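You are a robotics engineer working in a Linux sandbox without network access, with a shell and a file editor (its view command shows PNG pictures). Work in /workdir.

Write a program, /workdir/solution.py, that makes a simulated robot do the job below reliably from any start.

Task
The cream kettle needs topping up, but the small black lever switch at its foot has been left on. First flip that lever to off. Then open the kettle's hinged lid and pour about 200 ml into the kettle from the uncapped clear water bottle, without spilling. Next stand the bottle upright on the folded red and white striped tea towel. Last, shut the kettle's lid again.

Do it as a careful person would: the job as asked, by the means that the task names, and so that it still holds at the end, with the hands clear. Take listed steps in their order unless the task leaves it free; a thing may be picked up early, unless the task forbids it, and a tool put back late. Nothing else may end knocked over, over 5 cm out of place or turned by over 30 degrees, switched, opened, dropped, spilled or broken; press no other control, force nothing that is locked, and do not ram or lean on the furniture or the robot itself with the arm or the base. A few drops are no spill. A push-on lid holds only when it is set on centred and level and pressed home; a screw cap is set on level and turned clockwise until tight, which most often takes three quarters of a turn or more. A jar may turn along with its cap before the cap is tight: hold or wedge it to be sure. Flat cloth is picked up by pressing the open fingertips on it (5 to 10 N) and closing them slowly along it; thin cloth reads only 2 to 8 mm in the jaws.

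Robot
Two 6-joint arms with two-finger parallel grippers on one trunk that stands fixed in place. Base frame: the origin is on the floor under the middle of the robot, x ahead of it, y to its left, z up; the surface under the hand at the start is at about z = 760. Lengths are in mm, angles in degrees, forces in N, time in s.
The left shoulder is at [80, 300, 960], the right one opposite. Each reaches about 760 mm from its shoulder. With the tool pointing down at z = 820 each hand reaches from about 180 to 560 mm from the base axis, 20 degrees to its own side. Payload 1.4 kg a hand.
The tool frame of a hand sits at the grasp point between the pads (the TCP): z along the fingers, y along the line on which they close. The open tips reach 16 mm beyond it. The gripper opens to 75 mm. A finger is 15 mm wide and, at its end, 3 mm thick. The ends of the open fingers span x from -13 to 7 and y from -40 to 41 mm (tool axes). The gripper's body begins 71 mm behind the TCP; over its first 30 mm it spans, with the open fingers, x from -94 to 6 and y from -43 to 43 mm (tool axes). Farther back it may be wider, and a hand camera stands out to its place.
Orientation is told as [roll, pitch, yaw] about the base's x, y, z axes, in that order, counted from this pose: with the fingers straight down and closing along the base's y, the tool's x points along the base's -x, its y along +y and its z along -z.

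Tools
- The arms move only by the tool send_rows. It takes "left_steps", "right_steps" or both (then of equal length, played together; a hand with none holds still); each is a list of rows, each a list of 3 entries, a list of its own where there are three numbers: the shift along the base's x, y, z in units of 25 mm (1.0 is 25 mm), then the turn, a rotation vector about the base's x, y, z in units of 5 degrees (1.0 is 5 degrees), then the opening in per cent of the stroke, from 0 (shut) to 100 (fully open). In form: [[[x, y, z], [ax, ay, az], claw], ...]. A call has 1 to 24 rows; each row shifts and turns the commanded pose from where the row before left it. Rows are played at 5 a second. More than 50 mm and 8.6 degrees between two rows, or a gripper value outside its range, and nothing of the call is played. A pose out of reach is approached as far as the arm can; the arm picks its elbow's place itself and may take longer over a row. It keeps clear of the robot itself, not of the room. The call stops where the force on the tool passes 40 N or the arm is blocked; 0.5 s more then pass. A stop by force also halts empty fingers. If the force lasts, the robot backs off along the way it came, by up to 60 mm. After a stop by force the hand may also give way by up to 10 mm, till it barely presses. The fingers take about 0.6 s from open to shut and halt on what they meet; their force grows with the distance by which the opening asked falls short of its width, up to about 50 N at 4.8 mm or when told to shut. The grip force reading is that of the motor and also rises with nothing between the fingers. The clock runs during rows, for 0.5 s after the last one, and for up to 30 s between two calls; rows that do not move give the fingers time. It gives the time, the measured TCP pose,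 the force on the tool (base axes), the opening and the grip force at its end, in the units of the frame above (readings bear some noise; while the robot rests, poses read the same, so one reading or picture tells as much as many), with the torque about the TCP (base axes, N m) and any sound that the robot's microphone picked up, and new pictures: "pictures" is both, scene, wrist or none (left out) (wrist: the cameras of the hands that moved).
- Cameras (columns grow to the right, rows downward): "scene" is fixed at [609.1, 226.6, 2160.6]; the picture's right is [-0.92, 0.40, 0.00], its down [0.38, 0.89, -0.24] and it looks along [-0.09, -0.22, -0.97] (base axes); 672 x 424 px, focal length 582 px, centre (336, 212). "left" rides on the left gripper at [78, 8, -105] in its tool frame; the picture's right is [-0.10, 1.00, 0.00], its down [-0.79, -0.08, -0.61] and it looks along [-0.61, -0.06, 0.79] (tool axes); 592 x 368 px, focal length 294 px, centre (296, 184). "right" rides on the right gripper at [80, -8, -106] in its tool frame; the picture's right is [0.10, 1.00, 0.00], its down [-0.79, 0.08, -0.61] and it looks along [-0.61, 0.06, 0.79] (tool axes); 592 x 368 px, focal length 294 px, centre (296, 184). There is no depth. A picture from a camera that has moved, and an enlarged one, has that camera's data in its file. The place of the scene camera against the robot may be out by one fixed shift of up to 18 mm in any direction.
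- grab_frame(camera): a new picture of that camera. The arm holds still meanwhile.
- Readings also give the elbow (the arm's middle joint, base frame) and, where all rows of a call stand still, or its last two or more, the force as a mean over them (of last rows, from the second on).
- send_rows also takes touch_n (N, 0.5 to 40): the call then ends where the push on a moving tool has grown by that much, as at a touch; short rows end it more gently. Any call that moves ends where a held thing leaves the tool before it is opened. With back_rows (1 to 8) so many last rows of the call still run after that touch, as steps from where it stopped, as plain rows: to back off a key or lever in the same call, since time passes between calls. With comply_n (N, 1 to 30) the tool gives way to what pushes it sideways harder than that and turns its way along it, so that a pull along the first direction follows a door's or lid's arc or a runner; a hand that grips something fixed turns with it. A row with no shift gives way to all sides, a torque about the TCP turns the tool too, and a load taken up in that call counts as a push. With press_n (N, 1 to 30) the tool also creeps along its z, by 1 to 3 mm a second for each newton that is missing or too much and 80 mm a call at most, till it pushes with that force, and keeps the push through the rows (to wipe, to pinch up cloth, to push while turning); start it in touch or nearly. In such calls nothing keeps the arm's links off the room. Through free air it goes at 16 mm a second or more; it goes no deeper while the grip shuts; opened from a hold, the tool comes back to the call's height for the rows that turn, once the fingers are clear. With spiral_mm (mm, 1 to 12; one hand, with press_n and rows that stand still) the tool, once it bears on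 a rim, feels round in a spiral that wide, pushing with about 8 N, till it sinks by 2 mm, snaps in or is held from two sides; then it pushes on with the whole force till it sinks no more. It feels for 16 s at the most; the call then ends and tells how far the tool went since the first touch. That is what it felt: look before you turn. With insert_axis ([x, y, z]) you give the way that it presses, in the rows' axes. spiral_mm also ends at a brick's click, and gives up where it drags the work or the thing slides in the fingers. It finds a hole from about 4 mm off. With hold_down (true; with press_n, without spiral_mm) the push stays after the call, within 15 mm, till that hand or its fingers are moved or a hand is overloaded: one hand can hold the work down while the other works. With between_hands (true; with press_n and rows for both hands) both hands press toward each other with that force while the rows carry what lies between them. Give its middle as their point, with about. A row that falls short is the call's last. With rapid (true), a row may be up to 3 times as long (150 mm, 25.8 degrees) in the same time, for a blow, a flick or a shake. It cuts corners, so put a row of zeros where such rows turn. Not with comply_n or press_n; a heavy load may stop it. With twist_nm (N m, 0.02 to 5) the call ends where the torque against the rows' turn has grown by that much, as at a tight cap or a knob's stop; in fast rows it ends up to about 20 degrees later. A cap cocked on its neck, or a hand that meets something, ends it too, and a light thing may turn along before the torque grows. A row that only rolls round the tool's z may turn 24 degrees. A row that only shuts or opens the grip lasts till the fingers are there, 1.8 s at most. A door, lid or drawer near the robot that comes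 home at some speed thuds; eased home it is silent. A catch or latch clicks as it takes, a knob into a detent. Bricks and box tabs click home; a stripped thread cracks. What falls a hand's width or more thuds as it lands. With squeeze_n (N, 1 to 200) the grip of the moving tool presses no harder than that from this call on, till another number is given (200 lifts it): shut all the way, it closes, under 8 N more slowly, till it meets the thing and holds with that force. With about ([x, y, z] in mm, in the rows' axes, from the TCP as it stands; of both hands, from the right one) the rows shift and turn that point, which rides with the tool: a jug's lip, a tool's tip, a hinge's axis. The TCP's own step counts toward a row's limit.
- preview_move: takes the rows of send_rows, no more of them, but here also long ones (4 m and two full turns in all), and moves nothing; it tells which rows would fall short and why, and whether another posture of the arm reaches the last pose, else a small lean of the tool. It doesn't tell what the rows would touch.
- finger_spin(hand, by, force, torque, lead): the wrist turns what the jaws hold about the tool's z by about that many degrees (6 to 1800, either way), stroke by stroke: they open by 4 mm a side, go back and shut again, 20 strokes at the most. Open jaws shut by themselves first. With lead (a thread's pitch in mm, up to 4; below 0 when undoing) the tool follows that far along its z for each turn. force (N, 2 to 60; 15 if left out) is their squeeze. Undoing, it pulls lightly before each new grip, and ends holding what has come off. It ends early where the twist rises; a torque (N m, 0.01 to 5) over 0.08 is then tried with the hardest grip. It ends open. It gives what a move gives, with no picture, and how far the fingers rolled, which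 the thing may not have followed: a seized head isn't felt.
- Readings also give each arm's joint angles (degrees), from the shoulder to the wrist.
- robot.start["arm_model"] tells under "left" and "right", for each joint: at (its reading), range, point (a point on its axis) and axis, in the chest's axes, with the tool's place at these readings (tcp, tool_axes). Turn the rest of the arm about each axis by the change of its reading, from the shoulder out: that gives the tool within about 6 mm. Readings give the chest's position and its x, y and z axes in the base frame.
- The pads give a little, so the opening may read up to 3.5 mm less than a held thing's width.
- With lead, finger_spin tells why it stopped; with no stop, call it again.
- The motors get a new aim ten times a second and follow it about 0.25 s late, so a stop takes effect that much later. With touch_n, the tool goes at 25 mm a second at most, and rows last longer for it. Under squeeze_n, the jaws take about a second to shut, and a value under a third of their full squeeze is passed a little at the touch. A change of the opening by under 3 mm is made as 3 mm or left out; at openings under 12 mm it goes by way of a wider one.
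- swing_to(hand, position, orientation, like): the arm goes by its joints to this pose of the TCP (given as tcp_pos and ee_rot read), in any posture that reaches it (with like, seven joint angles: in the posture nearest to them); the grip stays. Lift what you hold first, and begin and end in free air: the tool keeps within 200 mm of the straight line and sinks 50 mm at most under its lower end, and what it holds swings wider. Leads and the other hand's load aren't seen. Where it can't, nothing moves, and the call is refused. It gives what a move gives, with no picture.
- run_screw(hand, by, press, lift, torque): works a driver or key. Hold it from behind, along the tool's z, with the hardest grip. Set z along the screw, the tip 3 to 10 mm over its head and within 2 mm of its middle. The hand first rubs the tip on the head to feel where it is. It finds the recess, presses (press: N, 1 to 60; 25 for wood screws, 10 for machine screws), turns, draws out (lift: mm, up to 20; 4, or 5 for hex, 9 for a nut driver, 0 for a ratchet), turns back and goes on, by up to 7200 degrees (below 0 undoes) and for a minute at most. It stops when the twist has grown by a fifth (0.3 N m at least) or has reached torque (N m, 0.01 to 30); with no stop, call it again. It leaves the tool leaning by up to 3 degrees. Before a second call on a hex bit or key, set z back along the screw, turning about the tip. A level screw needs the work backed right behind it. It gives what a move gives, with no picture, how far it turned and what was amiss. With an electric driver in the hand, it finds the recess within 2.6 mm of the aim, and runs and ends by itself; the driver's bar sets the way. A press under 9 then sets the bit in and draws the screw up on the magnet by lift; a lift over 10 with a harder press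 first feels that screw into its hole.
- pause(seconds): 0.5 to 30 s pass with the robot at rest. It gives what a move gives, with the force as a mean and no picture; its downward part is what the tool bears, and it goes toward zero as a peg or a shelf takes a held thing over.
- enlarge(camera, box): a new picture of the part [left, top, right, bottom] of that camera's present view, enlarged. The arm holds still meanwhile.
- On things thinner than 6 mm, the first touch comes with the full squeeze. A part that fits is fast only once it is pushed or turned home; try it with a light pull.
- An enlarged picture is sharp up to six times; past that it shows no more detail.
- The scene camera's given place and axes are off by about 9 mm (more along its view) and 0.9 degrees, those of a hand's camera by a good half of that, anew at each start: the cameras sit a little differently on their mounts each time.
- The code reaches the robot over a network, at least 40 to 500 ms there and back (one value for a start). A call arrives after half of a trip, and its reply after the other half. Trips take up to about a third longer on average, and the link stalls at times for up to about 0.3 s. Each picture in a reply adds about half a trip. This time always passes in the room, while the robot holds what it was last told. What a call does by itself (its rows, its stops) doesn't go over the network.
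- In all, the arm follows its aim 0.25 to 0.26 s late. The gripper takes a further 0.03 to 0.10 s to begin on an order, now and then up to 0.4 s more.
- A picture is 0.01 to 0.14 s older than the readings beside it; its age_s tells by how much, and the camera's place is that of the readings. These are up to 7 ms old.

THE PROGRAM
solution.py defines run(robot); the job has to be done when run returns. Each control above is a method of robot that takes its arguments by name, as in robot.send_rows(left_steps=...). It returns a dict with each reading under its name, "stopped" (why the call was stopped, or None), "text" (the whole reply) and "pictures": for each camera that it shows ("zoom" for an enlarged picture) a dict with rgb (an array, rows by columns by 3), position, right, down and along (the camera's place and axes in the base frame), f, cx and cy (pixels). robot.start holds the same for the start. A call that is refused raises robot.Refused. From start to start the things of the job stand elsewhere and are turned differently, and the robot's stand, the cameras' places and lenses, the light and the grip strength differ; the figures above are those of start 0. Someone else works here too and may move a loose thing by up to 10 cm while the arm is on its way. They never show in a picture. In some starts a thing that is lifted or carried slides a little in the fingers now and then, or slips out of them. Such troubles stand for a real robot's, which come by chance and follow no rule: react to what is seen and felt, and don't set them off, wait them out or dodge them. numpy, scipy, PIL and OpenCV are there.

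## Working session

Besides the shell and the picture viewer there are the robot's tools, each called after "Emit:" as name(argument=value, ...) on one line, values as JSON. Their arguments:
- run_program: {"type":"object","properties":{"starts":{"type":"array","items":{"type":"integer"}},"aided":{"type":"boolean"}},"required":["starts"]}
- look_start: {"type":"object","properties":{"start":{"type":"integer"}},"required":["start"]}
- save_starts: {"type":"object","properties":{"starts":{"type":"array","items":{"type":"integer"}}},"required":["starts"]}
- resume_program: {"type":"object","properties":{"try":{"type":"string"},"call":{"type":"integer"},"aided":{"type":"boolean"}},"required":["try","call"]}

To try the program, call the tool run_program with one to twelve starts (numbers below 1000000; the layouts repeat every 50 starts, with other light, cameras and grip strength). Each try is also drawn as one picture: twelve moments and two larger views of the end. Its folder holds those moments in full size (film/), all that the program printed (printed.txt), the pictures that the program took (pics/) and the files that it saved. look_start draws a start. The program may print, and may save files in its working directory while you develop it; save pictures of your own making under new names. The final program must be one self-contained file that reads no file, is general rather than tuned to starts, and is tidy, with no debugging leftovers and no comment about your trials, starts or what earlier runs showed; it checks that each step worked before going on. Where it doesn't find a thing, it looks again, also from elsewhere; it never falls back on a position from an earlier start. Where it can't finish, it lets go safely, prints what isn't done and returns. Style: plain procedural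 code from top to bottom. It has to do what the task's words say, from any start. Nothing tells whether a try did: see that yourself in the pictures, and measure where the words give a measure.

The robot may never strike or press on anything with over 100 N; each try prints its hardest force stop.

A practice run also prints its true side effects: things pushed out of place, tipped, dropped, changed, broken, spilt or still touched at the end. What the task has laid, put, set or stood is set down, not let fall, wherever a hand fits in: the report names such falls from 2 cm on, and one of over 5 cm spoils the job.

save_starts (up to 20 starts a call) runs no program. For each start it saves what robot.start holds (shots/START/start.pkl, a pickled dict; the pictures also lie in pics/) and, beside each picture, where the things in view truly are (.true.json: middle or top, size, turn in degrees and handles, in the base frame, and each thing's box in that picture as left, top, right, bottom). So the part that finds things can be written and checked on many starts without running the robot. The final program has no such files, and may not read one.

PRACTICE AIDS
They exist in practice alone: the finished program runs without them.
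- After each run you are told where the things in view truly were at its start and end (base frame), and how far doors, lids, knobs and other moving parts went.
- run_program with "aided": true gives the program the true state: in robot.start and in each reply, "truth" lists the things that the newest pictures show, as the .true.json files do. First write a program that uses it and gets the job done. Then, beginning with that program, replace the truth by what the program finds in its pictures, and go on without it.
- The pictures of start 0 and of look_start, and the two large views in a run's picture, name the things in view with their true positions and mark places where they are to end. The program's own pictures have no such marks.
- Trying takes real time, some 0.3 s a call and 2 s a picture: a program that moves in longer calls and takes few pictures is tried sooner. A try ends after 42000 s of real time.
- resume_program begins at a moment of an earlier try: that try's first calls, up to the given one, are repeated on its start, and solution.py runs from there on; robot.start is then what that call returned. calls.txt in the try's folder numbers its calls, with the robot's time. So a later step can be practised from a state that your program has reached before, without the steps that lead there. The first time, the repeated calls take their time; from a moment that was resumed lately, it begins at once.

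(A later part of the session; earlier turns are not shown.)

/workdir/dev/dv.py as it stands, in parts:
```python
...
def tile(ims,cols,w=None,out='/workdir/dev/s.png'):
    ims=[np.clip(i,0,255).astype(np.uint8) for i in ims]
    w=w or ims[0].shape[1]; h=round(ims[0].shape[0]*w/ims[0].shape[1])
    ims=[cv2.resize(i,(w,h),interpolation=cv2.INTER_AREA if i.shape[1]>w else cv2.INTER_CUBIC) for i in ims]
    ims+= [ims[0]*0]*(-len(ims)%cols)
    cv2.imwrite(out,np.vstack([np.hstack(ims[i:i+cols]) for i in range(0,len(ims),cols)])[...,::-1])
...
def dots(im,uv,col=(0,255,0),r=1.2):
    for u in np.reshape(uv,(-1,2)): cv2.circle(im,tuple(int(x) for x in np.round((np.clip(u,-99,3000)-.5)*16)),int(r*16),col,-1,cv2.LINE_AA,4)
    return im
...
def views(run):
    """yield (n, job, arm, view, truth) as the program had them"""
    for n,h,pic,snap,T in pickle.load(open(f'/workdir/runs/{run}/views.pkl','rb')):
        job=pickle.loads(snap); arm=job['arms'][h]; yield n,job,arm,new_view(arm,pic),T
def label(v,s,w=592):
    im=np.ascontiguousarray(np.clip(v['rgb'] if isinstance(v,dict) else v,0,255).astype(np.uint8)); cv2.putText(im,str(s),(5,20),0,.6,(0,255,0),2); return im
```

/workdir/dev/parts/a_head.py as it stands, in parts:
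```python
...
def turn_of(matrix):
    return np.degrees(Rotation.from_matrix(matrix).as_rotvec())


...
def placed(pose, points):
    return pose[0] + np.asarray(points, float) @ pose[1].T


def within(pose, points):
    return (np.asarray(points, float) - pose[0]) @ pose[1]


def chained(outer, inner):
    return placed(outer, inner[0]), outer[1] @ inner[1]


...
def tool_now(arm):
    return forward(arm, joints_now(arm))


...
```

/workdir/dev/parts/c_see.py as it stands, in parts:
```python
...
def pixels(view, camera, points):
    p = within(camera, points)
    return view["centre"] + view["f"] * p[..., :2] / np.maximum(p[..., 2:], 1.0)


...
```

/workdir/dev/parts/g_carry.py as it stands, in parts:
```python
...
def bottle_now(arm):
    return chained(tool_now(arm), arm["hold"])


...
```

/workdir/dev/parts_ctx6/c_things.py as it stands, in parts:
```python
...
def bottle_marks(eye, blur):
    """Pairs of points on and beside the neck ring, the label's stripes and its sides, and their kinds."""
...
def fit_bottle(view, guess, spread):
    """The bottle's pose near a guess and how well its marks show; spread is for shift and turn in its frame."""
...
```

```bash
cd /workdir/dev && cat parts/e_lever.py parts/f_lid.py; cat hook.py; cat dry.txt; cat build.py; cat ed.py
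```

```text
# ---------------------------------------------------------------- the lever

def hook_pose(job, style, back=0.0, height=12.0):
    """The tool with its lower fingertip under the lever's paddle, or drawn back from there."""
    askew, pitch, roll = style
    axes = pointing(LEVER_BEARING + 180 - askew, pitch, roll)
    tip = circle(114, height, LEVER_BEARING) - back * unit(axes[:, 2] * [1, 1, 0])
    return chained(job["kettle"], (tip - axes @ [-0.5, -np.sign(roll) * HOOK_GAP / 2, 16], axes))


def plan_hook(job):
    """The arm that reaches the lever best, a pose on its way, and how it holds its hand."""
    best = -np.inf, None
    for arm, style in itertools.product(job["arms"].values(),
                                        itertools.product(range(0, 61, 10), (33,), (90, -90))):
        path = [inverse(arm, hook_pose(job, style, *place)) for place in ((45, 60), (25, 20), (0, 12), (0, 35))]
        joints = min(map(leeway, path))
        if joints > 2:
            room = min(clearance(job, arm, q, HOOK_GAP, tips=False) for q in path)
            score = min(joints, 15) + joints / 20 + min(room, 8) * 2 - abs(style[0] - 20) / 4
            best = max(best, (score, (arm, hook_pose(job, style, 45, 60), style)), key=lambda entry: entry[0])
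    if best[1] is None:
        raise Unfinished("the lever is out of reach")
    return best[1]


def lever_angle(job, arm):
    """How far the lever is pressed down, as this hand sees it."""
    paddle = np.array(list(itertools.product((24, 54), (-13, 13), (-3.5, 3.5))))
    view = look_closely(job, arm, placed(job["kettle"], circle(110, 32, LEVER_BEARING)), 45)
    base = circle(91, np.array([[0], [33]]), np.arange(0, 360, 10)).reshape(-1, 3)
    return angle_shown(job, view, lambda angle: [(LEVER_PIVOT + paddle @ ry(angle).T) @ rz(LEVER_BEARING).T],
                       np.arange(-4, LEVER_ON + 5), base)


def pinch_lever(job, arm, style):
    """Squeeze the paddle between slanted fingertips: that turns it up without tipping the light kettle."""
    set_fingers(job, arm, HOOK_GAP)
    travel(job, arm, solved(arm, [hook_pose(job, style, 45, 60)])[0])
    if reach(job, arm, hook_pose(job, style, 25, 24), 15, 2):
        glide(job, arm, hook_pose(job, style), 8, push=NO_PUSH)
        glide(job, arm, hook_pose(job, style), 10, push=2 * UP)
        job["clicked"] = False
        for force in (8, 22, 30, 40, 50, 200):
            if not job["clicked"]:
                set_fingers(job, arm, 0, squeeze_n=force)
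        glide(job, arm, hook_pose(job, style, 0, 20), 30, push=NO_PUSH)
        set_fingers(job, arm, HOOK_GAP, squeeze_n=200)
        glide(job, arm, hook_pose(job, style, 30, 28))
    glide(job, arm, hook_pose(job, style, 45, 60))
    set_fingers(job, arm, STROKE)


def switch_off(job):
    for _ in range(3):
        arm, style = face_kettle(job, plan_hook)
        pinch_lever(job, arm, style)
        park(job, arm)
        sides = LEVER_BEARING - 75, LEVER_BEARING + 75
        if examine(job, circle(125, np.array([22, 42]), LEVER_BEARING), sides, lever_angle) < LEVER_ON / 2:
            return
    raise Unfinished("the lever stays on")


# ---------------------------------------------------------------- the lid

def knob_pose(job, heading, angle, lead=0.0, back=0.0, up=0.0):
    """The tool gripping the knob low and deep, turned ahead of the lid by lead; or drawn back from there."""
    axes = ry(-lead) @ pointing(heading, 3)
    on_lid = KNOB + up * UP + axes @ [6, 0, 6 - back], axes
    return chained(job["kettle"], chained(lid_frame(angle), on_lid))


def plan_knob(job):
    """The arm that follows the knob best through the lid's swing, a pose on its way, and its hand's heading."""
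    stages = (0, 55), (0, 0), (30, 0), (60, 0), (LID_OPEN, 0), (LID_OPEN, 55)
    best = -np.inf, None
    for arm, size, sign in itertools.product(job["arms"].values(), range(60, 111, 5), (-1, 1)):
        path = [inverse(arm, knob_pose(job, sign * size, angle, back=back)) for angle, back in stages]
        joints = min(map(leeway, path))
        if joints > -2:
            room = min(clearance(dict(job, lid=angle), arm, q, KNOB_GAP, tips=False)
                       for q, (angle, _) in zip(path, stages))
            score = min(joints, 12) + joints / 20 + 2 * min(room, 8) - abs(size - 78) / 4
            if score > best[0]:
                best = score, (arm, knob_pose(job, sign * size, 0, back=55), sign * size)
    if best[1] is None:
        raise Unfinished("the lid's knob is out of reach")
    return best[1]


def lid_angle(job, arm):
    """How far the lid is open, as this hand sees it."""
    around = np.arange(0, 360, 10)
    disc = np.vstack([circle(61, 213, around), circle(58, 218, around), circle(35, 224, around)])
    disc[:, 0] = np.minimum(disc[:, 0], 48)
    knob = KNOB + np.vstack([circle(r, z, around) for r, z in ((6, -12), (12.5, -1), (12.5, 4), (7, 8.5))])
    view = look_closely(job, arm, placed(job["kettle"], [0, 0, 250]), 100)
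    angles = np.r_[-2:8:0.5, 8:LID_OPEN + 5:2]
    return angle_shown(job, view, lambda angle: [placed(lid_frame(angle), part) for part in (disc, knob)],
                       angles, circle(60, RIM, around))


def grip_knob(job, arm, heading):
    """Go to the knob with the fingers half open and shut them. Returns whether they hold it."""
    set_fingers(job, arm, KNOB_GAP)
    travel(job, arm, solved(arm, [knob_pose(job, heading, job["lid"], back=55, up=8)])[0])
    return (reach(job, arm, knob_pose(job, heading, job["lid"], back=35, up=6), tolerance=2.5)
            and close_on_knob(job, arm, heading))


def close_on_knob(job, arm, heading):
    if reach(job, arm, knob_pose(job, heading, job["lid"]), 8):
        set_fingers(job, arm, 0, squeeze_n=200)
    return 15 < arm["gap"] < 28


def leave_knob(job, arm, heading):
    set_fingers(job, arm, KNOB_GAP)
    glide(job, arm, knob_pose(job, heading, job["lid"], back=5, up=5), 8)
    glide(job, arm, knob_pose(job, heading, job["lid"], back=55, up=8))
    set_fingers(job, arm, STROKE)
    park(job, arm)


def knob_held_at(job, arm):
    """The lid's angle that the hand's place stands for, and how far the hand is off the knob's arc."""
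    now = within(job["kettle"], placed(tool_now(arm), [-6, 0, -6]))[::2] - HINGE[::2]
    shut = (KNOB - HINGE)[::2]
    return bearing(now) - bearing(shut), length(now) - length(shut)


def swing_lid(job, arm, heading, goal):
    path = [knob_pose(job, heading, angle) for angle in np.linspace(job["lid"], goal, 12)[1:]]
    follow(job, arm, solved(arm, path), 8, push=NO_PUSH)
    job["lid"] = np.clip(knob_held_at(job, arm)[0], 0, LID_OPEN)


def undo_catch(job, arm, heading):
    """Twist and lift the knob ever harder, leaning against the kettle's tipping, until the lid gives.

    The twist turns the knob in the fingers, so they let go of it afterwards.
    """
    before = np.array(knob_held_at(job, arm))
    for step in range(1, 11):
        push = job["kettle"][1] @ [min(0.3 + 0.4 * step, 2), 0, 1.2 + 0.3 * step]
        glide(job, arm, knob_pose(job, heading, 0, min(4 * step, 28)), 8, push=push)
        angle, astray = knob_held_at(job, arm) - before
        if arm["gap"] < 15 or astray < -15 or (angle > 5 and astray > -3):
            break
    glide(job, arm, tool_now(arm), 8, push=NO_PUSH)
    set_fingers(job, arm, KNOB_GAP)
    job["lid"] = LID_AJAR
    return angle > 5


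def sight_lid(job):
    """How far the lid is open. It rests only shut, on its catch or nearly upright."""
    marks = [placed(lid_frame(angle), KNOB + [x, 0, 0]) for angle in (0, LID_OPEN) for x in (-30, 20)]
    angle = examine(job, marks, (-90, 90), lid_angle)
    job["lid"] = np.clip(job["lid"], LID_OPEN - 7, LID_OPEN) if angle > 45 else np.clip(angle, 0, LID_AJAR)
    return job["lid"]


def open_lid(job):
    for _ in range(4):
        arm, heading = face_kettle(job, plan_knob)
        if grip_knob(job, arm, heading) and undo_catch(job, arm, heading) and close_on_knob(job, arm, heading):
            swing_lid(job, arm, heading, LID_OPEN + 1)
        leave_knob(job, arm, heading)
        if sight_lid(job) > 45:
            return
    raise Unfinished("the lid does not stay open")


def shut_lid(job):
    sight_lid(job)
    for _ in range(4):
        arm, heading = face_kettle(job, plan_knob)
        job["clicked"] = False
        if grip_knob(job, arm, heading):
            swing_lid(job, arm, heading, 1)
            for force in (2, 4, 7, 11, 16):
                if not job["clicked"] and arm["gap"] > 15:
                    glide(job, arm, knob_pose(job, heading, 0), 15, push=-force * UP)
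            glide(job, arm, knob_pose(job, heading, 0), 15, push=NO_PUSH)
        leave_knob(job, arm, heading)
        if sight_lid(job) < (45 if job["clicked"] else 1):
            return
    raise Unfinished("the lid does not latch")


# ================= development hooks
import sys,time,pickle,traceback
np.set_printoptions(precision=1,suppress=True,linewidth=220)
_out=None
def P(*a): print(*a,file=_out,flush=True)
class Tap:
    def __init__(s,robot):
        s._r=robot; s.start=robot.start; s.Refused=robot.Refused; s.log=[('start',{},robot.start)]; s.truth={}; s.n=0; s.t=0; s._note(robot.start)
    def _note(s,r):
        s.t=r.get('t',s.t)
        for t in r.get('truth',[]):
            o=s.truth.get(t['name']); s.truth[t['name']]=t
            if o and 'centre' in t and length(np.subtract(o['centre'],t['centre']))>8 and t['name'] not in('kettle lid','kettle switch','lid','dial') and 'cord' not in t['name'] and not (t['name']=='water bottle' and _job and any(a['hold'] is not None for a in _job[0]['arms'].values())): P('   MOVED',s.n,t['name'],o['centre'],t['centre'],t.get('tilt'))
    def __getattr__(s,name):
        f=getattr(s._r,name)
        def call(**kw):
            t0=time.time(); r=f(**kw); r['real']=time.time()-t0; s.n+=1; s._note(r)
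            s.log.append((name,kw,r))
            odd=[l for l in r['text'].split('\n') if not l.startswith(('left_','right_','t:','chest','head')) and 'joints allow' not in l] if name not in('grab_frame','enlarge') else []
            if odd or r.get('stopped'): P('   !',s.n,name,r.get('stopped'),str(odd)[:200])
            return r
        return call
def _tr(job,n,k): return job['robot'].truth.get(n,{}).get(k)
def _kerr(job):
    k=job['robot'].truth.get('kettle')
    if not k or job['kettle'] is None: return ''
    a=np.radians(k['yaw']); K=np.array(k['centre'])-31.4*np.array([np.cos(a),np.sin(a),0]); K[2]=760
    return f"Kerr {job['kettle'][0]-K} {wrapped(bearing(job['kettle'][1][:,0])-k['yaw']-180):.1f} tilt {k['tilt']}"
def _berr(job,p):
    b=job['robot'].truth.get('water bottle')
    return '' if not b or p is None else f"Berr {placed(p,[0,0,106.5])-b['centre']} tilt {np.degrees(np.arccos(min(1,p[1][2,2]))):.1f}/{b['tilt']}"
def _snap(job):
    j={k:v for k,v in job.items() if k!='robot'}
    j['arms']={h:{k:v for k,v in a.items() if k not in('views','brightest')} for h,a in job['arms'].items()}
    return pickle.dumps(j)
_snaps={}; _views=[]
def _wrap(name,show):
    f=globals()[name]
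    def g(job,*a,**k):
        n0=job['robot'].n
        if name in STEPS: _snaps[name]=(n0,_snap(job))
        r=f(job,*a,**k)
        s=show(job,r,*a)
        if s is not None: P(f"{n0:3d}-{job['robot'].n:3d} {job['robot'].t:5.0f} {name}",s)
        return r
    globals()[name]=g
STEPS=('survey','switch_off','open_lid','fill_kettle','stand_bottle','shut_lid')
for _n in STEPS: _wrap(_n,lambda job,r:'=====')
_wrap('study_kettle',lambda job,r,arm,*a:f"{arm['hand']} {len(arm['views'])} {_kerr(job)} off {arm['offsets']}")
_wrap('sight_kettle',lambda job,r,arm,*a:f"{arm['hand']} {arm['read'].round()} {_kerr(job)}")
_wrap('find',lambda job,r,name:f"{name} {job[name]} true {_tr(job,'water bottle' if name=='bottle' else 'folded tea towel','centre')}")
_wrap('plan_hook',lambda job,r:(r[0]['hand'],r[2]))
_wrap('plan_knob',lambda job,r:(r[0]['hand'],r[2]))
_wrap('plan_bottle',lambda job,r:(r[0]['hand'],r[2][0][0],np.array(r[2][1])))
_wrap('lever_angle',lambda job,r,arm:(arm['hand'],r if r is None else float(r),_tr(job,'kettle switch','now'),_kerr(job)))
_wrap('lid_angle',lambda job,r,arm:(arm['hand'],r if r is None else float(r),_tr(job,'kettle lid','now'),_kerr(job)))
_wrap('grip_knob',lambda job,r,arm,*a:(bool(r),arm['gap']))
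_wrap('knob_held_at',lambda job,r,arm:(np.array(r),arm['gap']))
_wrap('set_fingers',lambda job,r,arm,o:(arm['gap'],job['robot'].log[-1][2][arm['hand']+'_finger_force']) if o==0 else None)
_wrap('reach',lambda job,r,arm,pose,*a:None if r else f"MISS {tool_now(arm)[0]-pose[0]}")
_wrap('sight_bottle',lambda job,r,arm,d:f"{r} {_berr(job,(job['bottle'],np.eye(3)))}")
_wrap('check_hold',lambda job,r,arm:f"{arm['hold'][0]} {np.degrees(arm['hold'][1][:,2])} {_berr(job,bottle_now(arm))} gap {arm['gap']}")
_wrap('weigh',lambda job,r,arm:round(r))
_wrap('tip',lambda job,r,arm,way,a,*x:f"{a[0]:.1f}->{max(a[1:]):.1f}->{a[-1]:.1f} is {np.degrees(np.arccos(bottle_now(arm)[1][2,2])):.1f} lip {within(job['kettle'],placed(bottle_now(arm),rz(-way[1])@LIP))} {r} real {job['robot'].log[-1][2]['real']:.0f}")
_wrap('bring_to_kettle',lambda job,r,*a:f"{np.array(r)} {_kerr(job)}")
_wrap('set_down',lambda job,r,arm,foot:f"{job['bottle']} foot {foot}")
_nv=new_view
def new_view(arm,picture):
    v=_nv(arm,picture)
    if _job: _views.append((_job[0]['robot'].n,arm['hand'],dict(rgb=picture['rgb'],f=picture['f'],cx=picture['cx'],cy=picture['cy']),_snap(_job[0]),dict(_job[0]['robot'].truth)))
    return v
_job=[]; _nj=new_job
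def new_job(robot):
    if RESUME:
        job=pickle.loads(pickle.load(open(f'/workdir/runs/{RESUME[0]}/snaps.pkl','rb'))[RESUME[1]][1]); job['robot']=robot
        for a in job['arms'].values(): a.update(views=[],brightest=0)
        for n in STEPS[:STEPS.index(RESUME[1])]: globals()[n]=lambda job:None
    else: job=_nj(robot)
    for n in SKIP: globals()[n]=lambda job:None
    _job[:]=[job]; return job
_run=run
def run(robot):
    global _out
    _out=open('out.txt','w'); tap=Tap(robot); t=time.time()
    try: _run(tap)
    except Exception: P(traceback.format_exc()); print(traceback.format_exc()[-500:])
    P('calls',tap.n,'real',round(time.time()-t),'cpu',round(time.process_time()))
    pickle.dump([(n,k,{a:b for a,b in r.items() if a!='pictures'}) for n,k,r in tap.log],open('log.pkl','wb'))
    pickle.dump(_snaps,open('snaps.pkl','wb')); pickle.dump(_views,open('views.pkl','wb'))
RESUME=None; SKIP=()
AT_TILT=[60]*14; WANTED=19.0
_w=weigh
def weigh(job,arm):
    r=_w(job,arm)
    if arm['hold'] is not None: job['weighed']=job.get('weighed',-1)+1; r-=19*job['weighed']
    return r
"""build.py final | build.py dev ['extra code']"""
import sys,glob
s=''.join(open(f).read() for f in sorted(glob.glob('/workdir/dev/parts/*.py')))
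if sys.argv[1]!='final': s+=open('/workdir/dev/hook.py').read()+'\n'.join(sys.argv[2:])+'\n'
compile(s,'solution.py','exec'); open('/workdir/solution.py','w').write(s); print(len(s.split('\n')),'lines')
def sub(f,a,b,n=1):
    p='/workdir/dev/parts/'+f; s=open(p).read(); assert a in s,(f,a); open(p,'w').write(s.replace(a,b) if n==0 else s.replace(a,b,n))
def put(f,name,new):
    """replace top-level function `name` (new may be '' or several functions)"""
    import re
    p='/workdir/dev/parts/'+f; s=open(p).read(); m=re.search(r'^def %s\(.*?(?=^def |^# ----|\Z)'%name,s,re.S|re.M); assert m,name
    tail=s[m.end():]; new=new.strip('\n')
    open(p,'w').write(s[:m.start()]+(new+('\n\n\n' if tail else '\n') if new else '')+tail)
```

```bash
cd /workdir/runs && for s in 2 6 7 16 22 41 35; do echo "== $s"; awk '/fill_kettle/{f=1} f&&/stand_bottle/{exit} f' 027_start$s/out.txt | cut -c1-210 | head -12; done
```

```text
== 2
151-264   652 fill_kettle =====
264-269   670 find towel [356.4 -19.7 777. ] true [352.0, -23.0, 768.0]
271-272   678 check_hold [79.8 -0.3 40.6] [-50.8   1.  -26.4] Berr [3.4 8.4 3.3] tilt 0.6/3 gap 56.7
269-279   694 set_down [361.6 -11.3 785.8] foot [356.4 -19.7 777. ]
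279-280   694 sight_bottle True Berr [3.8 7.5 1.2] tilt 0.0/0
283-288   721 find towel [355.5 -18.5 777. ] true [353.0, -22.0, 768.0]
== 6
166-236   554 fill_kettle =====
236-239   561 find towel [345.1 -75.1 777. ] true [353.0, -75.0, 768.0]
241-242   570 check_hold [84.   2.7 31.1] [-52.7  -0.5 -22.4] Berr [-1.   7.2  2.7] tilt 0.3/2 gap 57.2
239-249   585 set_down [349.5 -70.8 780.4] foot [345.1 -75.1 777. ]
249-250   585 sight_bottle True Berr [2.8 7.9 0.7] tilt 0.0/0
253-256   602 find towel [345.  -70.5 777. ] true [353.0, -75.0, 768.0]
== 7
154-225   511 fill_kettle =====
225-230   525 find towel [356.4 -70.1 777. ] true [365.0, -66.0, 768.0]
232-233   532 check_hold [80.4  0.  35. ] [-51.6   0.3 -24.9] Berr [1.3 4.5 5.8] tilt 1.2/7 gap 56.2
230-241   547 set_down [358.1 -62.9 783.1] foot [356.4 -70.1 777. ]
241-242   547 sight_bottle True Berr [1.7 4.7 2.6] tilt 0.0/0
245-248   564 find towel [357.8 -65.2 777. ] true [365.0, -66.0, 768.0]
== 16
153-230   524 fill_kettle =====
230-233   531 find towel [373.  -36.4 777. ] true [379.0, -32.0, 768.0]
234-235   536 check_hold [81.3  0.5 32.9] [-52.4   0.8 -23.2] Berr [-1.9  9.1  3.5] tilt 1.0/4 gap 57.0
233-242   550 set_down [374.8 -32.7 780.9] foot [373.  -36.4 777. ]
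242-243   550 sight_bottle True Berr [ 3.1 11.8  2.1] tilt 0.0/0
246-251   574 find towel [372.9 -35.2 777. ] true [379.0, -32.0, 768.0]
== 22
153-223   492 fill_kettle =====
223-226   499 find towel [382.1  -6.9 777. ] true [393.0, -7.0, 768.0]
228-229   505 check_hold [84.4  2.  30.6] [-52.8   0.1 -22.3] Berr [2.8 5.2 4.2] tilt 0.8/2 gap 56.2
226-237   521 set_down [387.   -3.5 780.5] foot [382.1  -6.9 777. ]
237-238   521 sight_bottle True Berr [5.3 6.1 2. ] tilt 0.0/0
241-244   537 find towel [389.   -3.6 777. ] true [393.0, -7.0, 768.0]
== 41
168-236   588 fill_kettle =====
236-241   602 find towel [ 287.1 -136.9  777. ] true [289.0, -130.0, 768.0]
243-244   610 check_hold [81.4 -0.3 32.8] [-52.6   1.4 -22.7] Berr [ 2.9 -4.5  5.9] tilt 1.1/3 gap 56.5
   MOVED 249 water bottle [285.0, -137.0, 885.0] [287.0, -127.0, 883.0] 0
241-251   626 set_down [ 288.8 -143.   783.6] foot [ 287.1 -136.9  777. ]
251-252   626 sight_bottle True Berr [-0.  -5.3  3.2] tilt 0.0/0
255-258   645 find towel [ 288.3 -125.3  777. ] true [289.0, -130.0, 768.0]
== 35
191-263   582 fill_kettle =====
263-266   590 find towel [356.  -37.8 777. ] true [368.0, -31.0, 768.0]
268-269   596 check_hold [82.1  1.9 34.2] [-52.1   0.7 -23.8] Berr [-1.3  5.3  3.1] tilt 1.5/3 gap 56.9
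266-278   613 set_down [356.4 -35.4 780.6] foot [356.  -37.8 777. ]
278-279   613 sight_bottle True Berr [2.3 9.9 1. ] tilt 0.0/0
282-285   631 find towel [355.  -37.1 777. ] true [368.0, -31.0, 768.0]
```

```bash
cd /workdir/runs && for s in 2 6 7 16 22 41 35; do echo "== $s"; grep -E "plan_bottle|check_hold" 027_start$s/out.txt | cut -c1-210 | tail -6; done
```

```text
== 2
155-155   409 plan_bottle ('right', array([86.5,  0. , 27.5]), array([302.5,  60. ,  60. ]))
194-194   495 plan_bottle ('right', array([86.5,  0. , 27.5]), array([301.6,  60. ,  60. ]))
230-231   569 check_hold [82.3  1.1 32.3] [-52.7   0.4 -22.5] Berr [7.9 0.2 3.9] tilt 3.7/2 gap 56.9
245-246   602 check_hold [80.6  0.3 34.7] [-52.1   0.8 -23.9] Berr [8.1 1.4 5.5] tilt 1.4/2 gap 56.9
263-264   652 check_hold [81.1  1.  39.1] [-51.3   0.4 -25.6] Berr [8.2 1.1 4.5] tilt 1.6/0 gap 56.7
271-272   678 check_hold [79.8 -0.3 40.6] [-50.8   1.  -26.4] Berr [3.4 8.4 3.3] tilt 0.6/3 gap 56.7
== 6
171-171   412 plan_bottle ('right', array([86.5,  0. , 27.5]), array([304.,  60.,  60.]))
202-203   474 check_hold [84.7  2.  29.8] [-53.1  -0.2 -21.4] Berr [5.5 2.1 4.1] tilt 2.7/3 gap 57.5
216-217   505 check_hold [84.5  2.6 30.3] [-52.9  -0.4 -21.9] Berr [4.5 2.2 3.8] tilt 0.8/1 gap 57.5
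235-236   554 check_hold [83.9  3.1 31. ] [-52.9  -0.8 -22.1] Berr [5.4 2.6 2.7] tilt 0.5/1 gap 57.2
241-242   570 check_hold [84.   2.7 31.1] [-52.7  -0.5 -22.4] Berr [-1.   7.2  2.7] tilt 0.3/2 gap 57.2
== 7
158-158   375 plan_bottle ('right', array([86.5,  0. , 27.5]), array([302.1,  90. ,  75. ]))
192-193   437 check_hold [82.4  0.6 32.3] [-52.4  -0.5 -23.2] Berr [5.7 0.4 2.7] tilt 4.8/2 gap 56.3
207-208   468 check_hold [80.   0.9 35.2] [-51.6  -0.3 -25. ] Berr [4.2 2.9 3.9] tilt 1.7/3 gap 56.3
224-225   511 check_hold [79.3  0.9 36.2] [-51.2  -0.2 -25.7] Berr [5.2 2.1 3.8] tilt 1.5/4 gap 56.2
232-233   532 check_hold [80.4  0.  35. ] [-51.6   0.3 -24.9] Berr [1.3 4.5 5.8] tilt 1.2/7 gap 56.2
== 16
157-157   379 plan_bottle ('right', array([86.5,  0. , 27.5]), array([301.4,  90. ,  75. ]))
193-194   444 check_hold [82.5  1.1 31.2] [-52.8   0.3 -22.4] Berr [3.  3.  3.6] tilt 4.2/3 gap 57.0
208-209   474 check_hold [80.8  0.5 33.4] [-52.3   0.5 -23.4] Berr [3.6 4.2 4.7] tilt 0.9/2 gap 57.0
229-230   524 check_hold [80.8  0.3 33.5] [-52.3   0.6 -23.4] Berr [3.3 4.  4.6] tilt 0.9/4 gap 57.0
234-235   536 check_hold [81.3  0.5 32.9] [-52.4   0.8 -23.2] Berr [-1.9  9.1  3.5] tilt 1.0/4 gap 57.0
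== 22
157-157   358 plan_bottle ('right', array([86.5,  0. , 27.5]), array([312.8,  60. ,  60. ]))
188-189   416 check_hold [85.3  1.9 29.3] [-53.2  -0.1 -21.3] Berr [8.6 0.3 2. ] tilt 2.4/1 gap 56.7
205-206   448 check_hold [84.1  2.  30.9] [-52.8  -0.2 -22.3] Berr [8.  1.2 4.1] tilt 0.9/2 gap 56.7
222-223   492 check_hold [84.6  2.2 30.4] [-52.8  -0.  -22.3] Berr [7.3 2.3 3.3] tilt 1.7/1 gap 56.2
228-229   505 check_hold [84.4  2.  30.6] [-52.8   0.1 -22.3] Berr [2.8 5.2 4.2] tilt 0.8/2 gap 56.2
== 41
173-173   435 plan_bottle ('left', array([86.5,  0. , 27.5]), array([259.6,  75. ,  75. ]))
203-204   506 check_hold [82.5  0.2 31.5] [-53.    0.2 -21.8] Berr [ 4.4 -1.9  2.5] tilt 3.4/2 gap 56.8
217-218   539 check_hold [81.3  0.4 32.8] [-52.5   1.  -22.8] Berr [ 5.5 -0.5  1.9] tilt 1.3/2 gap 56.8
235-236   588 check_hold [82.2  0.4 31.9] [-52.7   1.  -22.5] Berr [5.5 1.1 2.4] tilt 1.2/2 gap 56.5
243-244   610 check_hold [81.4 -0.3 32.8] [-52.6   1.4 -22.7] Berr [ 2.9 -4.5  5.9] tilt 1.1/3 gap 56.5
== 35
195-195   437 plan_bottle ('right', array([86.5,  0. , 27.5]), array([302.,  90.,  75.]))
227-228   500 check_hold [84.3  2.5 31.5] [-52.8   0.  -22.2] Berr [0.6 4.  0.9] tilt 2.4/1 gap 56.9
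243-244   534 check_hold [84.   2.2 31.8] [-52.7   0.6 -22.6] Berr [-0.2  4.7  0.6] tilt 0.7/2 gap 56.9
262-263   582 check_hold [83.1  2.3 33. ] [-52.4   0.4 -23.2] Berr [0.1 3.5 1.6] tilt 2.2/1 gap 56.9
268-269   596 check_hold [82.1  1.9 34.2] [-52.1   0.7 -23.8] Berr [-1.3  5.3  3.1] tilt 1.5/3 gap 56.9
```

```bash
cd /workdir/dev && cat dv.py && cat t53.py | head -40
```

```text
"""dev harness: loads parts, logs robot calls"""
import sys,glob,pickle,time,traceback,os
import numpy as np
np.set_printoptions(precision=1,suppress=True,linewidth=200)
for _f in sorted(glob.glob('/workdir/dev/parts/*.py')): exec(compile(open(_f).read(),_f,'exec'),globals())
class Tap:
    def __init__(s,robot):
        s._r=robot; s.start=robot.start; s.Refused=robot.Refused; s.log=[('start',{},robot.start)]; s.truth={}; s.n=0; s._note(robot.start)
    def _note(s,r):
        for t in r.get('truth',[]): s.truth[t['name']]=t
    def __getattr__(s,name):
        f=getattr(s._r,name)
        def call(**kw):
            t0=time.time(); r=f(**kw); r['real']=time.time()-t0; s.n+=1; s.log.append((name,kw,r)); s._note(r)
            odd=[l for l in r['text'].split('\n') if not l.startswith(('left_','right_','t:','chest','head')) and 'joints allow' not in l] if name not in('grab_frame','enlarge') else []
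            if odd or r.get('stopped'): print('   !',s.n,name,r.get('stopped'),odd)
            return r
        return call
def true_kettle(T):
    k=T['kettle']; a=np.radians(k['yaw']); K=np.array(k['centre'])-31.4*np.array([np.cos(a),np.sin(a),0]); K[2]=760
    return K,rz(k['yaw']+180)
def dump(job,name='job.pkl'):
    j={k:v for k,v in job.items() if k not in('robot','seen','reply')}
    j['arms']={h:{k:v for k,v in a.items() if k!='views'} for h,a in job['arms'].items()}
    j['calls']=job['robot'].n
    pickle.dump(j,open(name,'wb'))
def restore(robot,path):
    job=pickle.load(open(path,'rb')); job['robot']=robot; job['seen']=[]
    for a in job['arms'].values(): a['views']=[]
    return job
def harness(robot,body,quiet=True):
    if quiet: sys.stdout=open('out.txt','w',buffering=1)
    tap=Tap(robot); t=time.time()
    try: body(tap)
    except Exception: print(traceback.format_exc()); sys.__stdout__.write(traceback.format_exc()[-600:])
    finally:
        print('calls',tap.n,'real',round(time.time()-t),'cpu',round(time.process_time())); pickle.dump(tap.log,open('log.pkl','wb'))
def say(job,arm,tag,pose=None):
    now=tool_now(arm); e='' if pose is None else f"err {now[0]-pose[0]} {turn_of(now[1]@pose[1].T)}"
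    print(f"{job['robot'].n:3d} {job['reply']['t']:6.1f} {arm['hand'][0]} {tag:10s}",now[0],e,'F',arm['force'],'T',list(arm['torque'].round(2).tolist()),'gap',arm['gap'],job['reply'][arm['hand']+'_finger_force'])
def tile(ims,cols,w=None,out='/workdir/dev/s.png'):
    ims=[np.clip(i,0,255).astype(np.uint8) for i in ims]
    w=w or ims[0].shape[1]; h=round(ims[0].shape[0]*w/ims[0].shape[1])
    ims=[cv2.resize(i,(w,h),interpolation=cv2.INTER_AREA if i.shape[1]>w else cv2.INTER_CUBIC) for i in ims]
    ims+= [ims[0]*0]*(-len(ims)%cols)
    cv2.imwrite(out,np.vstack([np.hstack(ims[i:i+cols]) for i in range(0,len(ims),cols)])[...,::-1])
def replay(run,jobfile):
    """yield (n, job, arm, view, reply) for each wrist picture of a logged run"""
    L=pickle.load(open(f'/workdir/runs/{run}/log.pkl','rb')); job=pickle.load(open(jobfile if '/' in jobfile else f'/workdir/runs/{run}/{jobfile}','rb'))
    job['truth']={}
    for a in job['arms'].values(): a.setdefault('slack',np.zeros(6)); a.setdefault('tcp',WRIST_TO_TCP)
    for n,(name,kw,r) in enumerate(L):
        for t in r.get('truth',[]): job['truth'][t['name']]=t
        if 'left_tcp_pos' in r:
            for a in job['arms'].values(): take_readings(a,r)
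        if name in('grab_frame','enlarge') and kw['camera'] in SIDES:
            arm=job['arms'][kw['camera']]; yield n,job,arm,new_view(arm,list(r['pictures'].values())[0]),r
def dots(im,uv,col=(0,255,0),r=1.2):
    for u in np.reshape(uv,(-1,2)): cv2.circle(im,tuple(int(x) for x in np.round((np.clip(u,-99,3000)-.5)*16)),int(r*16),col,-1,cv2.LINE_AA,4)
    return im
def lines(im,uv,col=(0,255,0),closed=True):
    cv2.polylines(im,[np.round((np.clip(uv,-999,3000)-.5)*16).astype(np.int32)],closed,col,1,cv2.LINE_AA,4); return im
def views(run):
    """yield (n, job, arm, view, truth) as the program had them"""
    for n,h,pic,snap,T in pickle.load(open(f'/workdir/runs/{run}/views.pkl','rb')):
        job=pickle.loads(snap); arm=job['arms'][h]; yield n,job,arm,new_view(arm,pic),T
def label(v,s,w=592):
    im=np.ascontiguousarray(np.clip(v['rgb'] if isinstance(v,dict) else v,0,255).astype(np.uint8)); cv2.putText(im,str(s),(5,20),0,.6,(0,255,0),2); return im
from dv import *
np.set_printoptions(precision=2)
if sys.argv[1]=='old': exec(open('/tmp/c_things_old.py').read(),globals())
sp=eval(sys.argv[2]); rng=np.random.default_rng(1); E=[];S=[]
for run in ['025_start4','025_start37','025_start47','025_start43','025_start20','025_start21','024_start12','024_start26']:
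    for n,job,arm,v,T in views(run):
        if arm['hold'] is None or v['f']>330: continue
        b=T['water bottle']; g0=bottle_now(arm); P=[]
        for k in range(4):
            d=rng.normal(size=3)*[4,8,4]*(k>0); R=g0[1]@ry(d[2]); g=(placed(g0,[d[0],0,90+d[1]])-90*R[:,2],R)
            p,sh=fit_bottle(v,g,sp); P.append(np.r_[within(g0,placed(p,[0,0,90]))-[0,0,90],turn_of(g0[1].T@p[1])[:2],sh[1:]])
            if k==0: e=(placed(p,[0,0,106.5])-b['centre']).round(); tl=np.degrees(np.arccos(min(1,p[1][2,2])))
        P=np.array(P); E.append(P[:,:5].std(0)); S.append(P[:,5:])
        if len(sys.argv)>3: print(run[9:],n,e,f"t{tl:.0f}/{b['tilt']}",P[0],'sd',P[:,:5].std(0),P[:,6])
S=np.vstack(S); print(sys.argv[1:3],'sd mean',np.mean(E,0),'max',np.max(E,0),'accepted',((S[:,0]>.2)&(S[:,1]>.15)).mean())
```

```bash
cd /workdir/dev && export OMP_NUM_THREADS=1 && cat > t65.py <<'E'
from dv import *
ims=[]
for n,job,arm,v,T in views(sys.argv[1]):
    if arm['hold'] is None or v['f']>330: continue
    g0=bottle_now(arm); p,sh=fit_bottle(v,g0,[5,2,10,.7,2.5,0])
    im=label(v,n); on,be,k=bottle_marks(within(p,v['camera'][0]),1)
    dots(im,pixels(v,v['camera'],placed(p,on)),r=1); ims.append(im); print(n,T['water bottle'],sh)
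tile(ims,2,800)
E
python3 t65.py 027_start7
```

```text
193 {'name': 'water bottle', 'centre': [620.0, 67.0, 1027.0], 'size': [64.0, 64.0, 213.0], 'yaw': 14.0, 'tilt': 2, 'foot_top_z': [919.0, 1134.0]} [0.  0.4 0.6 0.1]
208 {'name': 'water bottle', 'centre': [625.0, 62.0, 1013.0], 'size': [64.0, 64.0, 213.0], 'yaw': 13.0, 'tilt': 3, 'foot_top_z': [905.0, 1122.0]} [0.  0.5 0.6 0.3]
225 {'name': 'water bottle', 'centre': [621.0, 63.0, 1027.0], 'size': [64.0, 64.0, 213.0], 'yaw': 13.0, 'tilt': 4, 'foot_top_z': [918.0, 1136.0]} [0.  0.4 0.6 0.3]
233 {'name': 'water bottle', 'centre': [353.0, -75.0, 916.0], 'size': [64.0, 64.0, 213.0], 'yaw': 57.0, 'tilt': 7, 'foot_top_z': [806.0, 1027.0]} [0.  0.5 0.6 0.2]
```

View /workdir/dev/s.png

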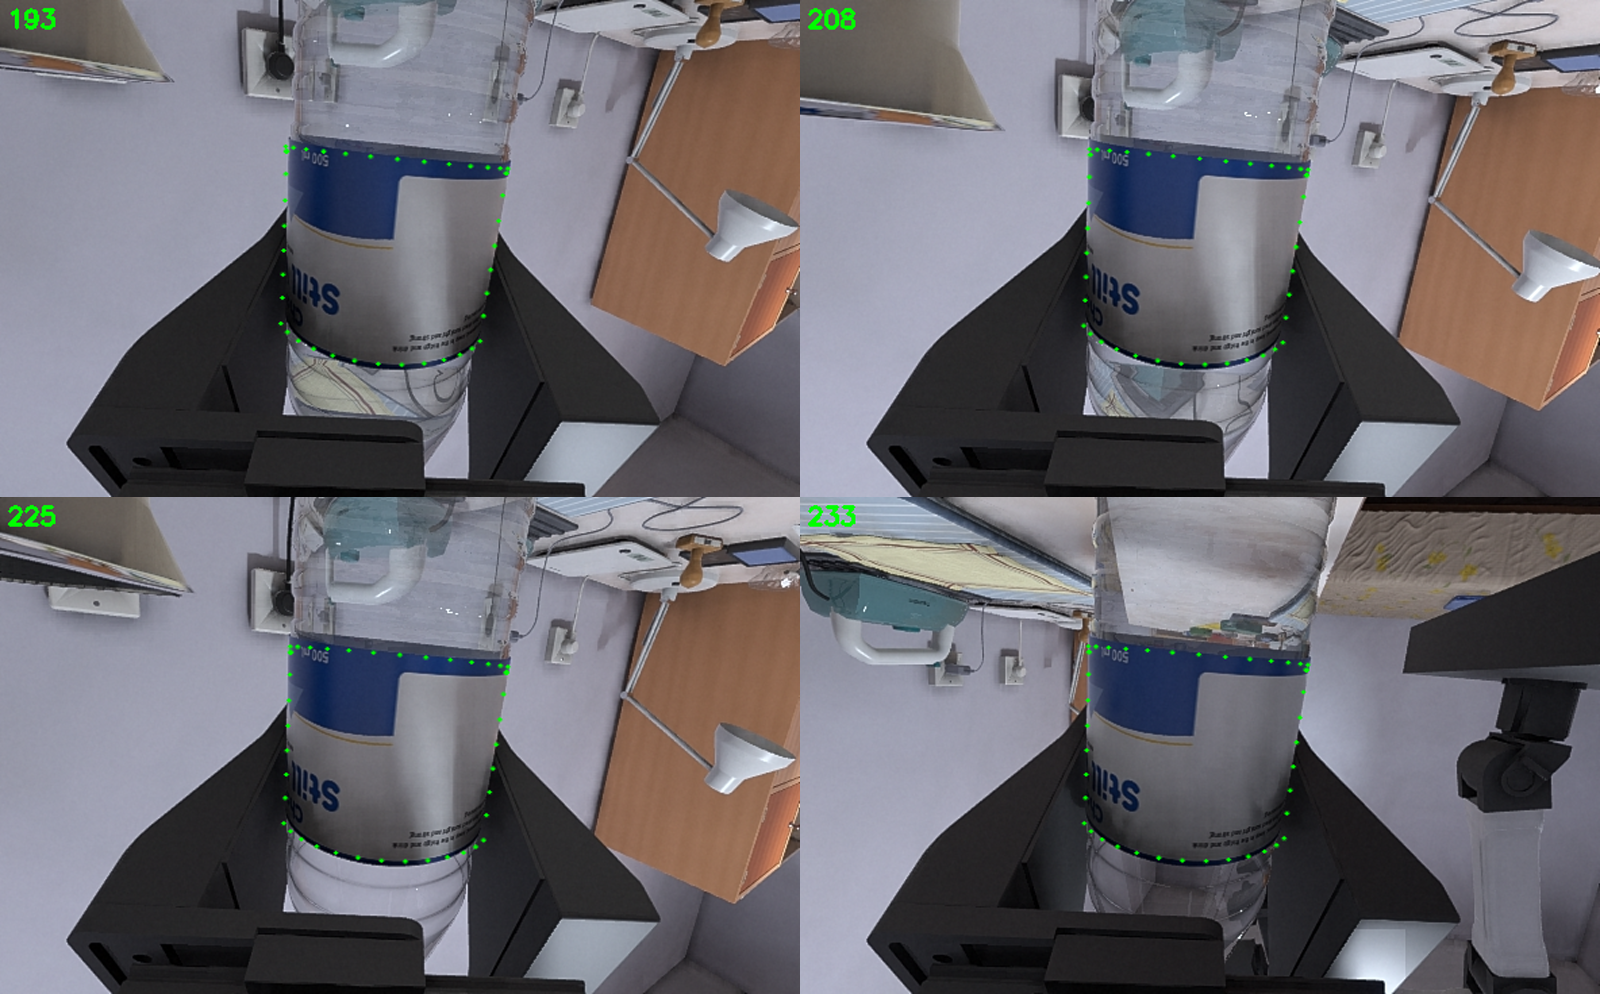

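```bash
cd /workdir/dev && export OMP_NUM_THREADS=1 && cat > t66.py <<'E'
from dv import *
for run in sys.argv[1:]:
  first=None; out=[]
  for n,job,arm,v,T in views(run):
    if arm['hold'] is None or v['f']>330: first=None if arm['hold'] is None and all(a['hold'] is None for a in job['arms'].values()) else first; continue
    if first is None: first=arm['hold']
    g0=chained(tool_now(arm),first); s=''
    for sp in (2.5,1.2):
        p,sh=fit_bottle(v,g0,[5,2,10,.7,sp,0]); s+=f" {within(g0,placed(p,[0,0,92]))-[0,0,92]} {turn_of(g0[1].T@p[1])[:2]}"
    print(run[4:],n,s)
E
python3 t66.py 027_start{2,6,7,16,22,41,35}
```

```text
start2 231  [1.  1.7 2.1] [-0.4 -3.1] [0.5 1.6 1.1] [-0.4 -0.9]
start2 246  [1.2 1.5 2.3] [-0.5 -4. ] [0.5 1.5 0.8] [-0.4 -0.1]
start2 264  [ 1.6  1.9 -0.4] [-0.4 -4.2] [ 0.3  1.9 -2.1] [-0.1 -1.1]
start2 272  [ 1.8 -0.6 -0.6] [-0.1 -4.2] [ 1.2 -1.5 -2.2] [-0.2 -0.9]
start6 203  [-0.3  1.6  0.8] [ 0.2 -1.9] [-0.5  1.5  0.1] [ 0.4 -0.6]
start6 217  [ 0.6 -0.9  1.3] [-0.1 -2.6] [-0.2 -2.3  0.6] [ 0.6 -1.1]
start6 236  [-0.2  1.6  0.3] [ 0.2 -1. ] [-0.5  1.8  0.2] [ 0.5 -0.7]
start6 242  [-1.1  2.   0.1] [-0.2 -1.6] [-0.2  1.9  0.3] [-0.1 -0.9]
start7 193  [-0.3 -0.3  1.9] [ 0.5 -3.9] [-1.1 -0.5  0.7] [ 0.1 -1.5]
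start7 208  [-0.1  0.4  2.4] [ 0.2 -5. ] [-0.8 -0.3  0.7] [-0.1 -1.2]
start7 225  [-0.2  0.4  2.2] [ 0.3 -4.6] [-1.1 -0.4  0.4] [-0.1 -1. ]
start7 233  [-0.9 -0.3  1.1] [-0.  -2.9] [-1.8 -1.3  0. ] [ 0.3 -1.3]
start16 194  [0.1 1.6 2.3] [-0.3 -3. ] [-0.4  1.8  1.5] [-0.3 -1.4]
start16 209  [0.9 1.5 2.8] [-0.5 -3.7] [-0.5  1.5  1.5] [-0.4 -1.5]
start16 230  [0.7 1.4 2.7] [-0.5 -3.4] [-0.2  1.4  1.8] [-0.5 -1.9]
start16 235  [-0.1  1.8  2.3] [-0.6 -3. ] [-1.1  1.7  0.9] [-0.9 -0.7]
start22 189  [-0.8  1.7  0.4] [ 0.1 -1.8] [-1.   1.6 -0.1] [-0.1 -1. ]
start22 206  [-1.1  1.6  0.4] [ 0.1 -2.3] [-0.8  1.5  0.1] [-0.2 -1.2]
start22 223  [-0.8  1.8  0.4] [-0.2 -2. ] [-0.9  1.8  0. ] [-0.3 -1. ]
start22 229  [-0.6 -3.7  1.5] [-0.  -4.3] [-0.6  0.6 -0.5] [ 0.4 -0.2]
start41 204  [1.2 0.6 2.3] [-0.2 -2.4] [0.5 1.1 1.4] [-0.1 -1.3]
start41 218  [1.  1.9 2.4] [-0.7 -2.8] [0.6 1.9 1.8] [-0.7 -1.2]
start41 236  [1.5 0.8 3. ] [ 0.1 -3.6] [0.5 2.  1.5] [-0.6 -1. ]
start41 244  [-0.3 -2.3  0.5] [0.  0.4] [ 0.  -2.3  1.1] [ 0.1 -0.5]
start35 228  [0.  2.5 0.6] [-0.  -2.8] [-1.   3.1 -0.6] [-0.4 -0.8]
start35 244  [-0.4  3.2  0.2] [-0.5 -2.3] [-0.8  3.  -0.4] [-0.5 -1.2]
start35 263  [0.2 2.5 1. ] [-0.2 -3.7] [-0.7  2.6 -0.5] [-0.1 -0.9]
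start35 269  [0.5 2.3 0.7] [-0.4 -3.1] [-0.8  2.7 -0.7] [-0.6 -0.6]
```

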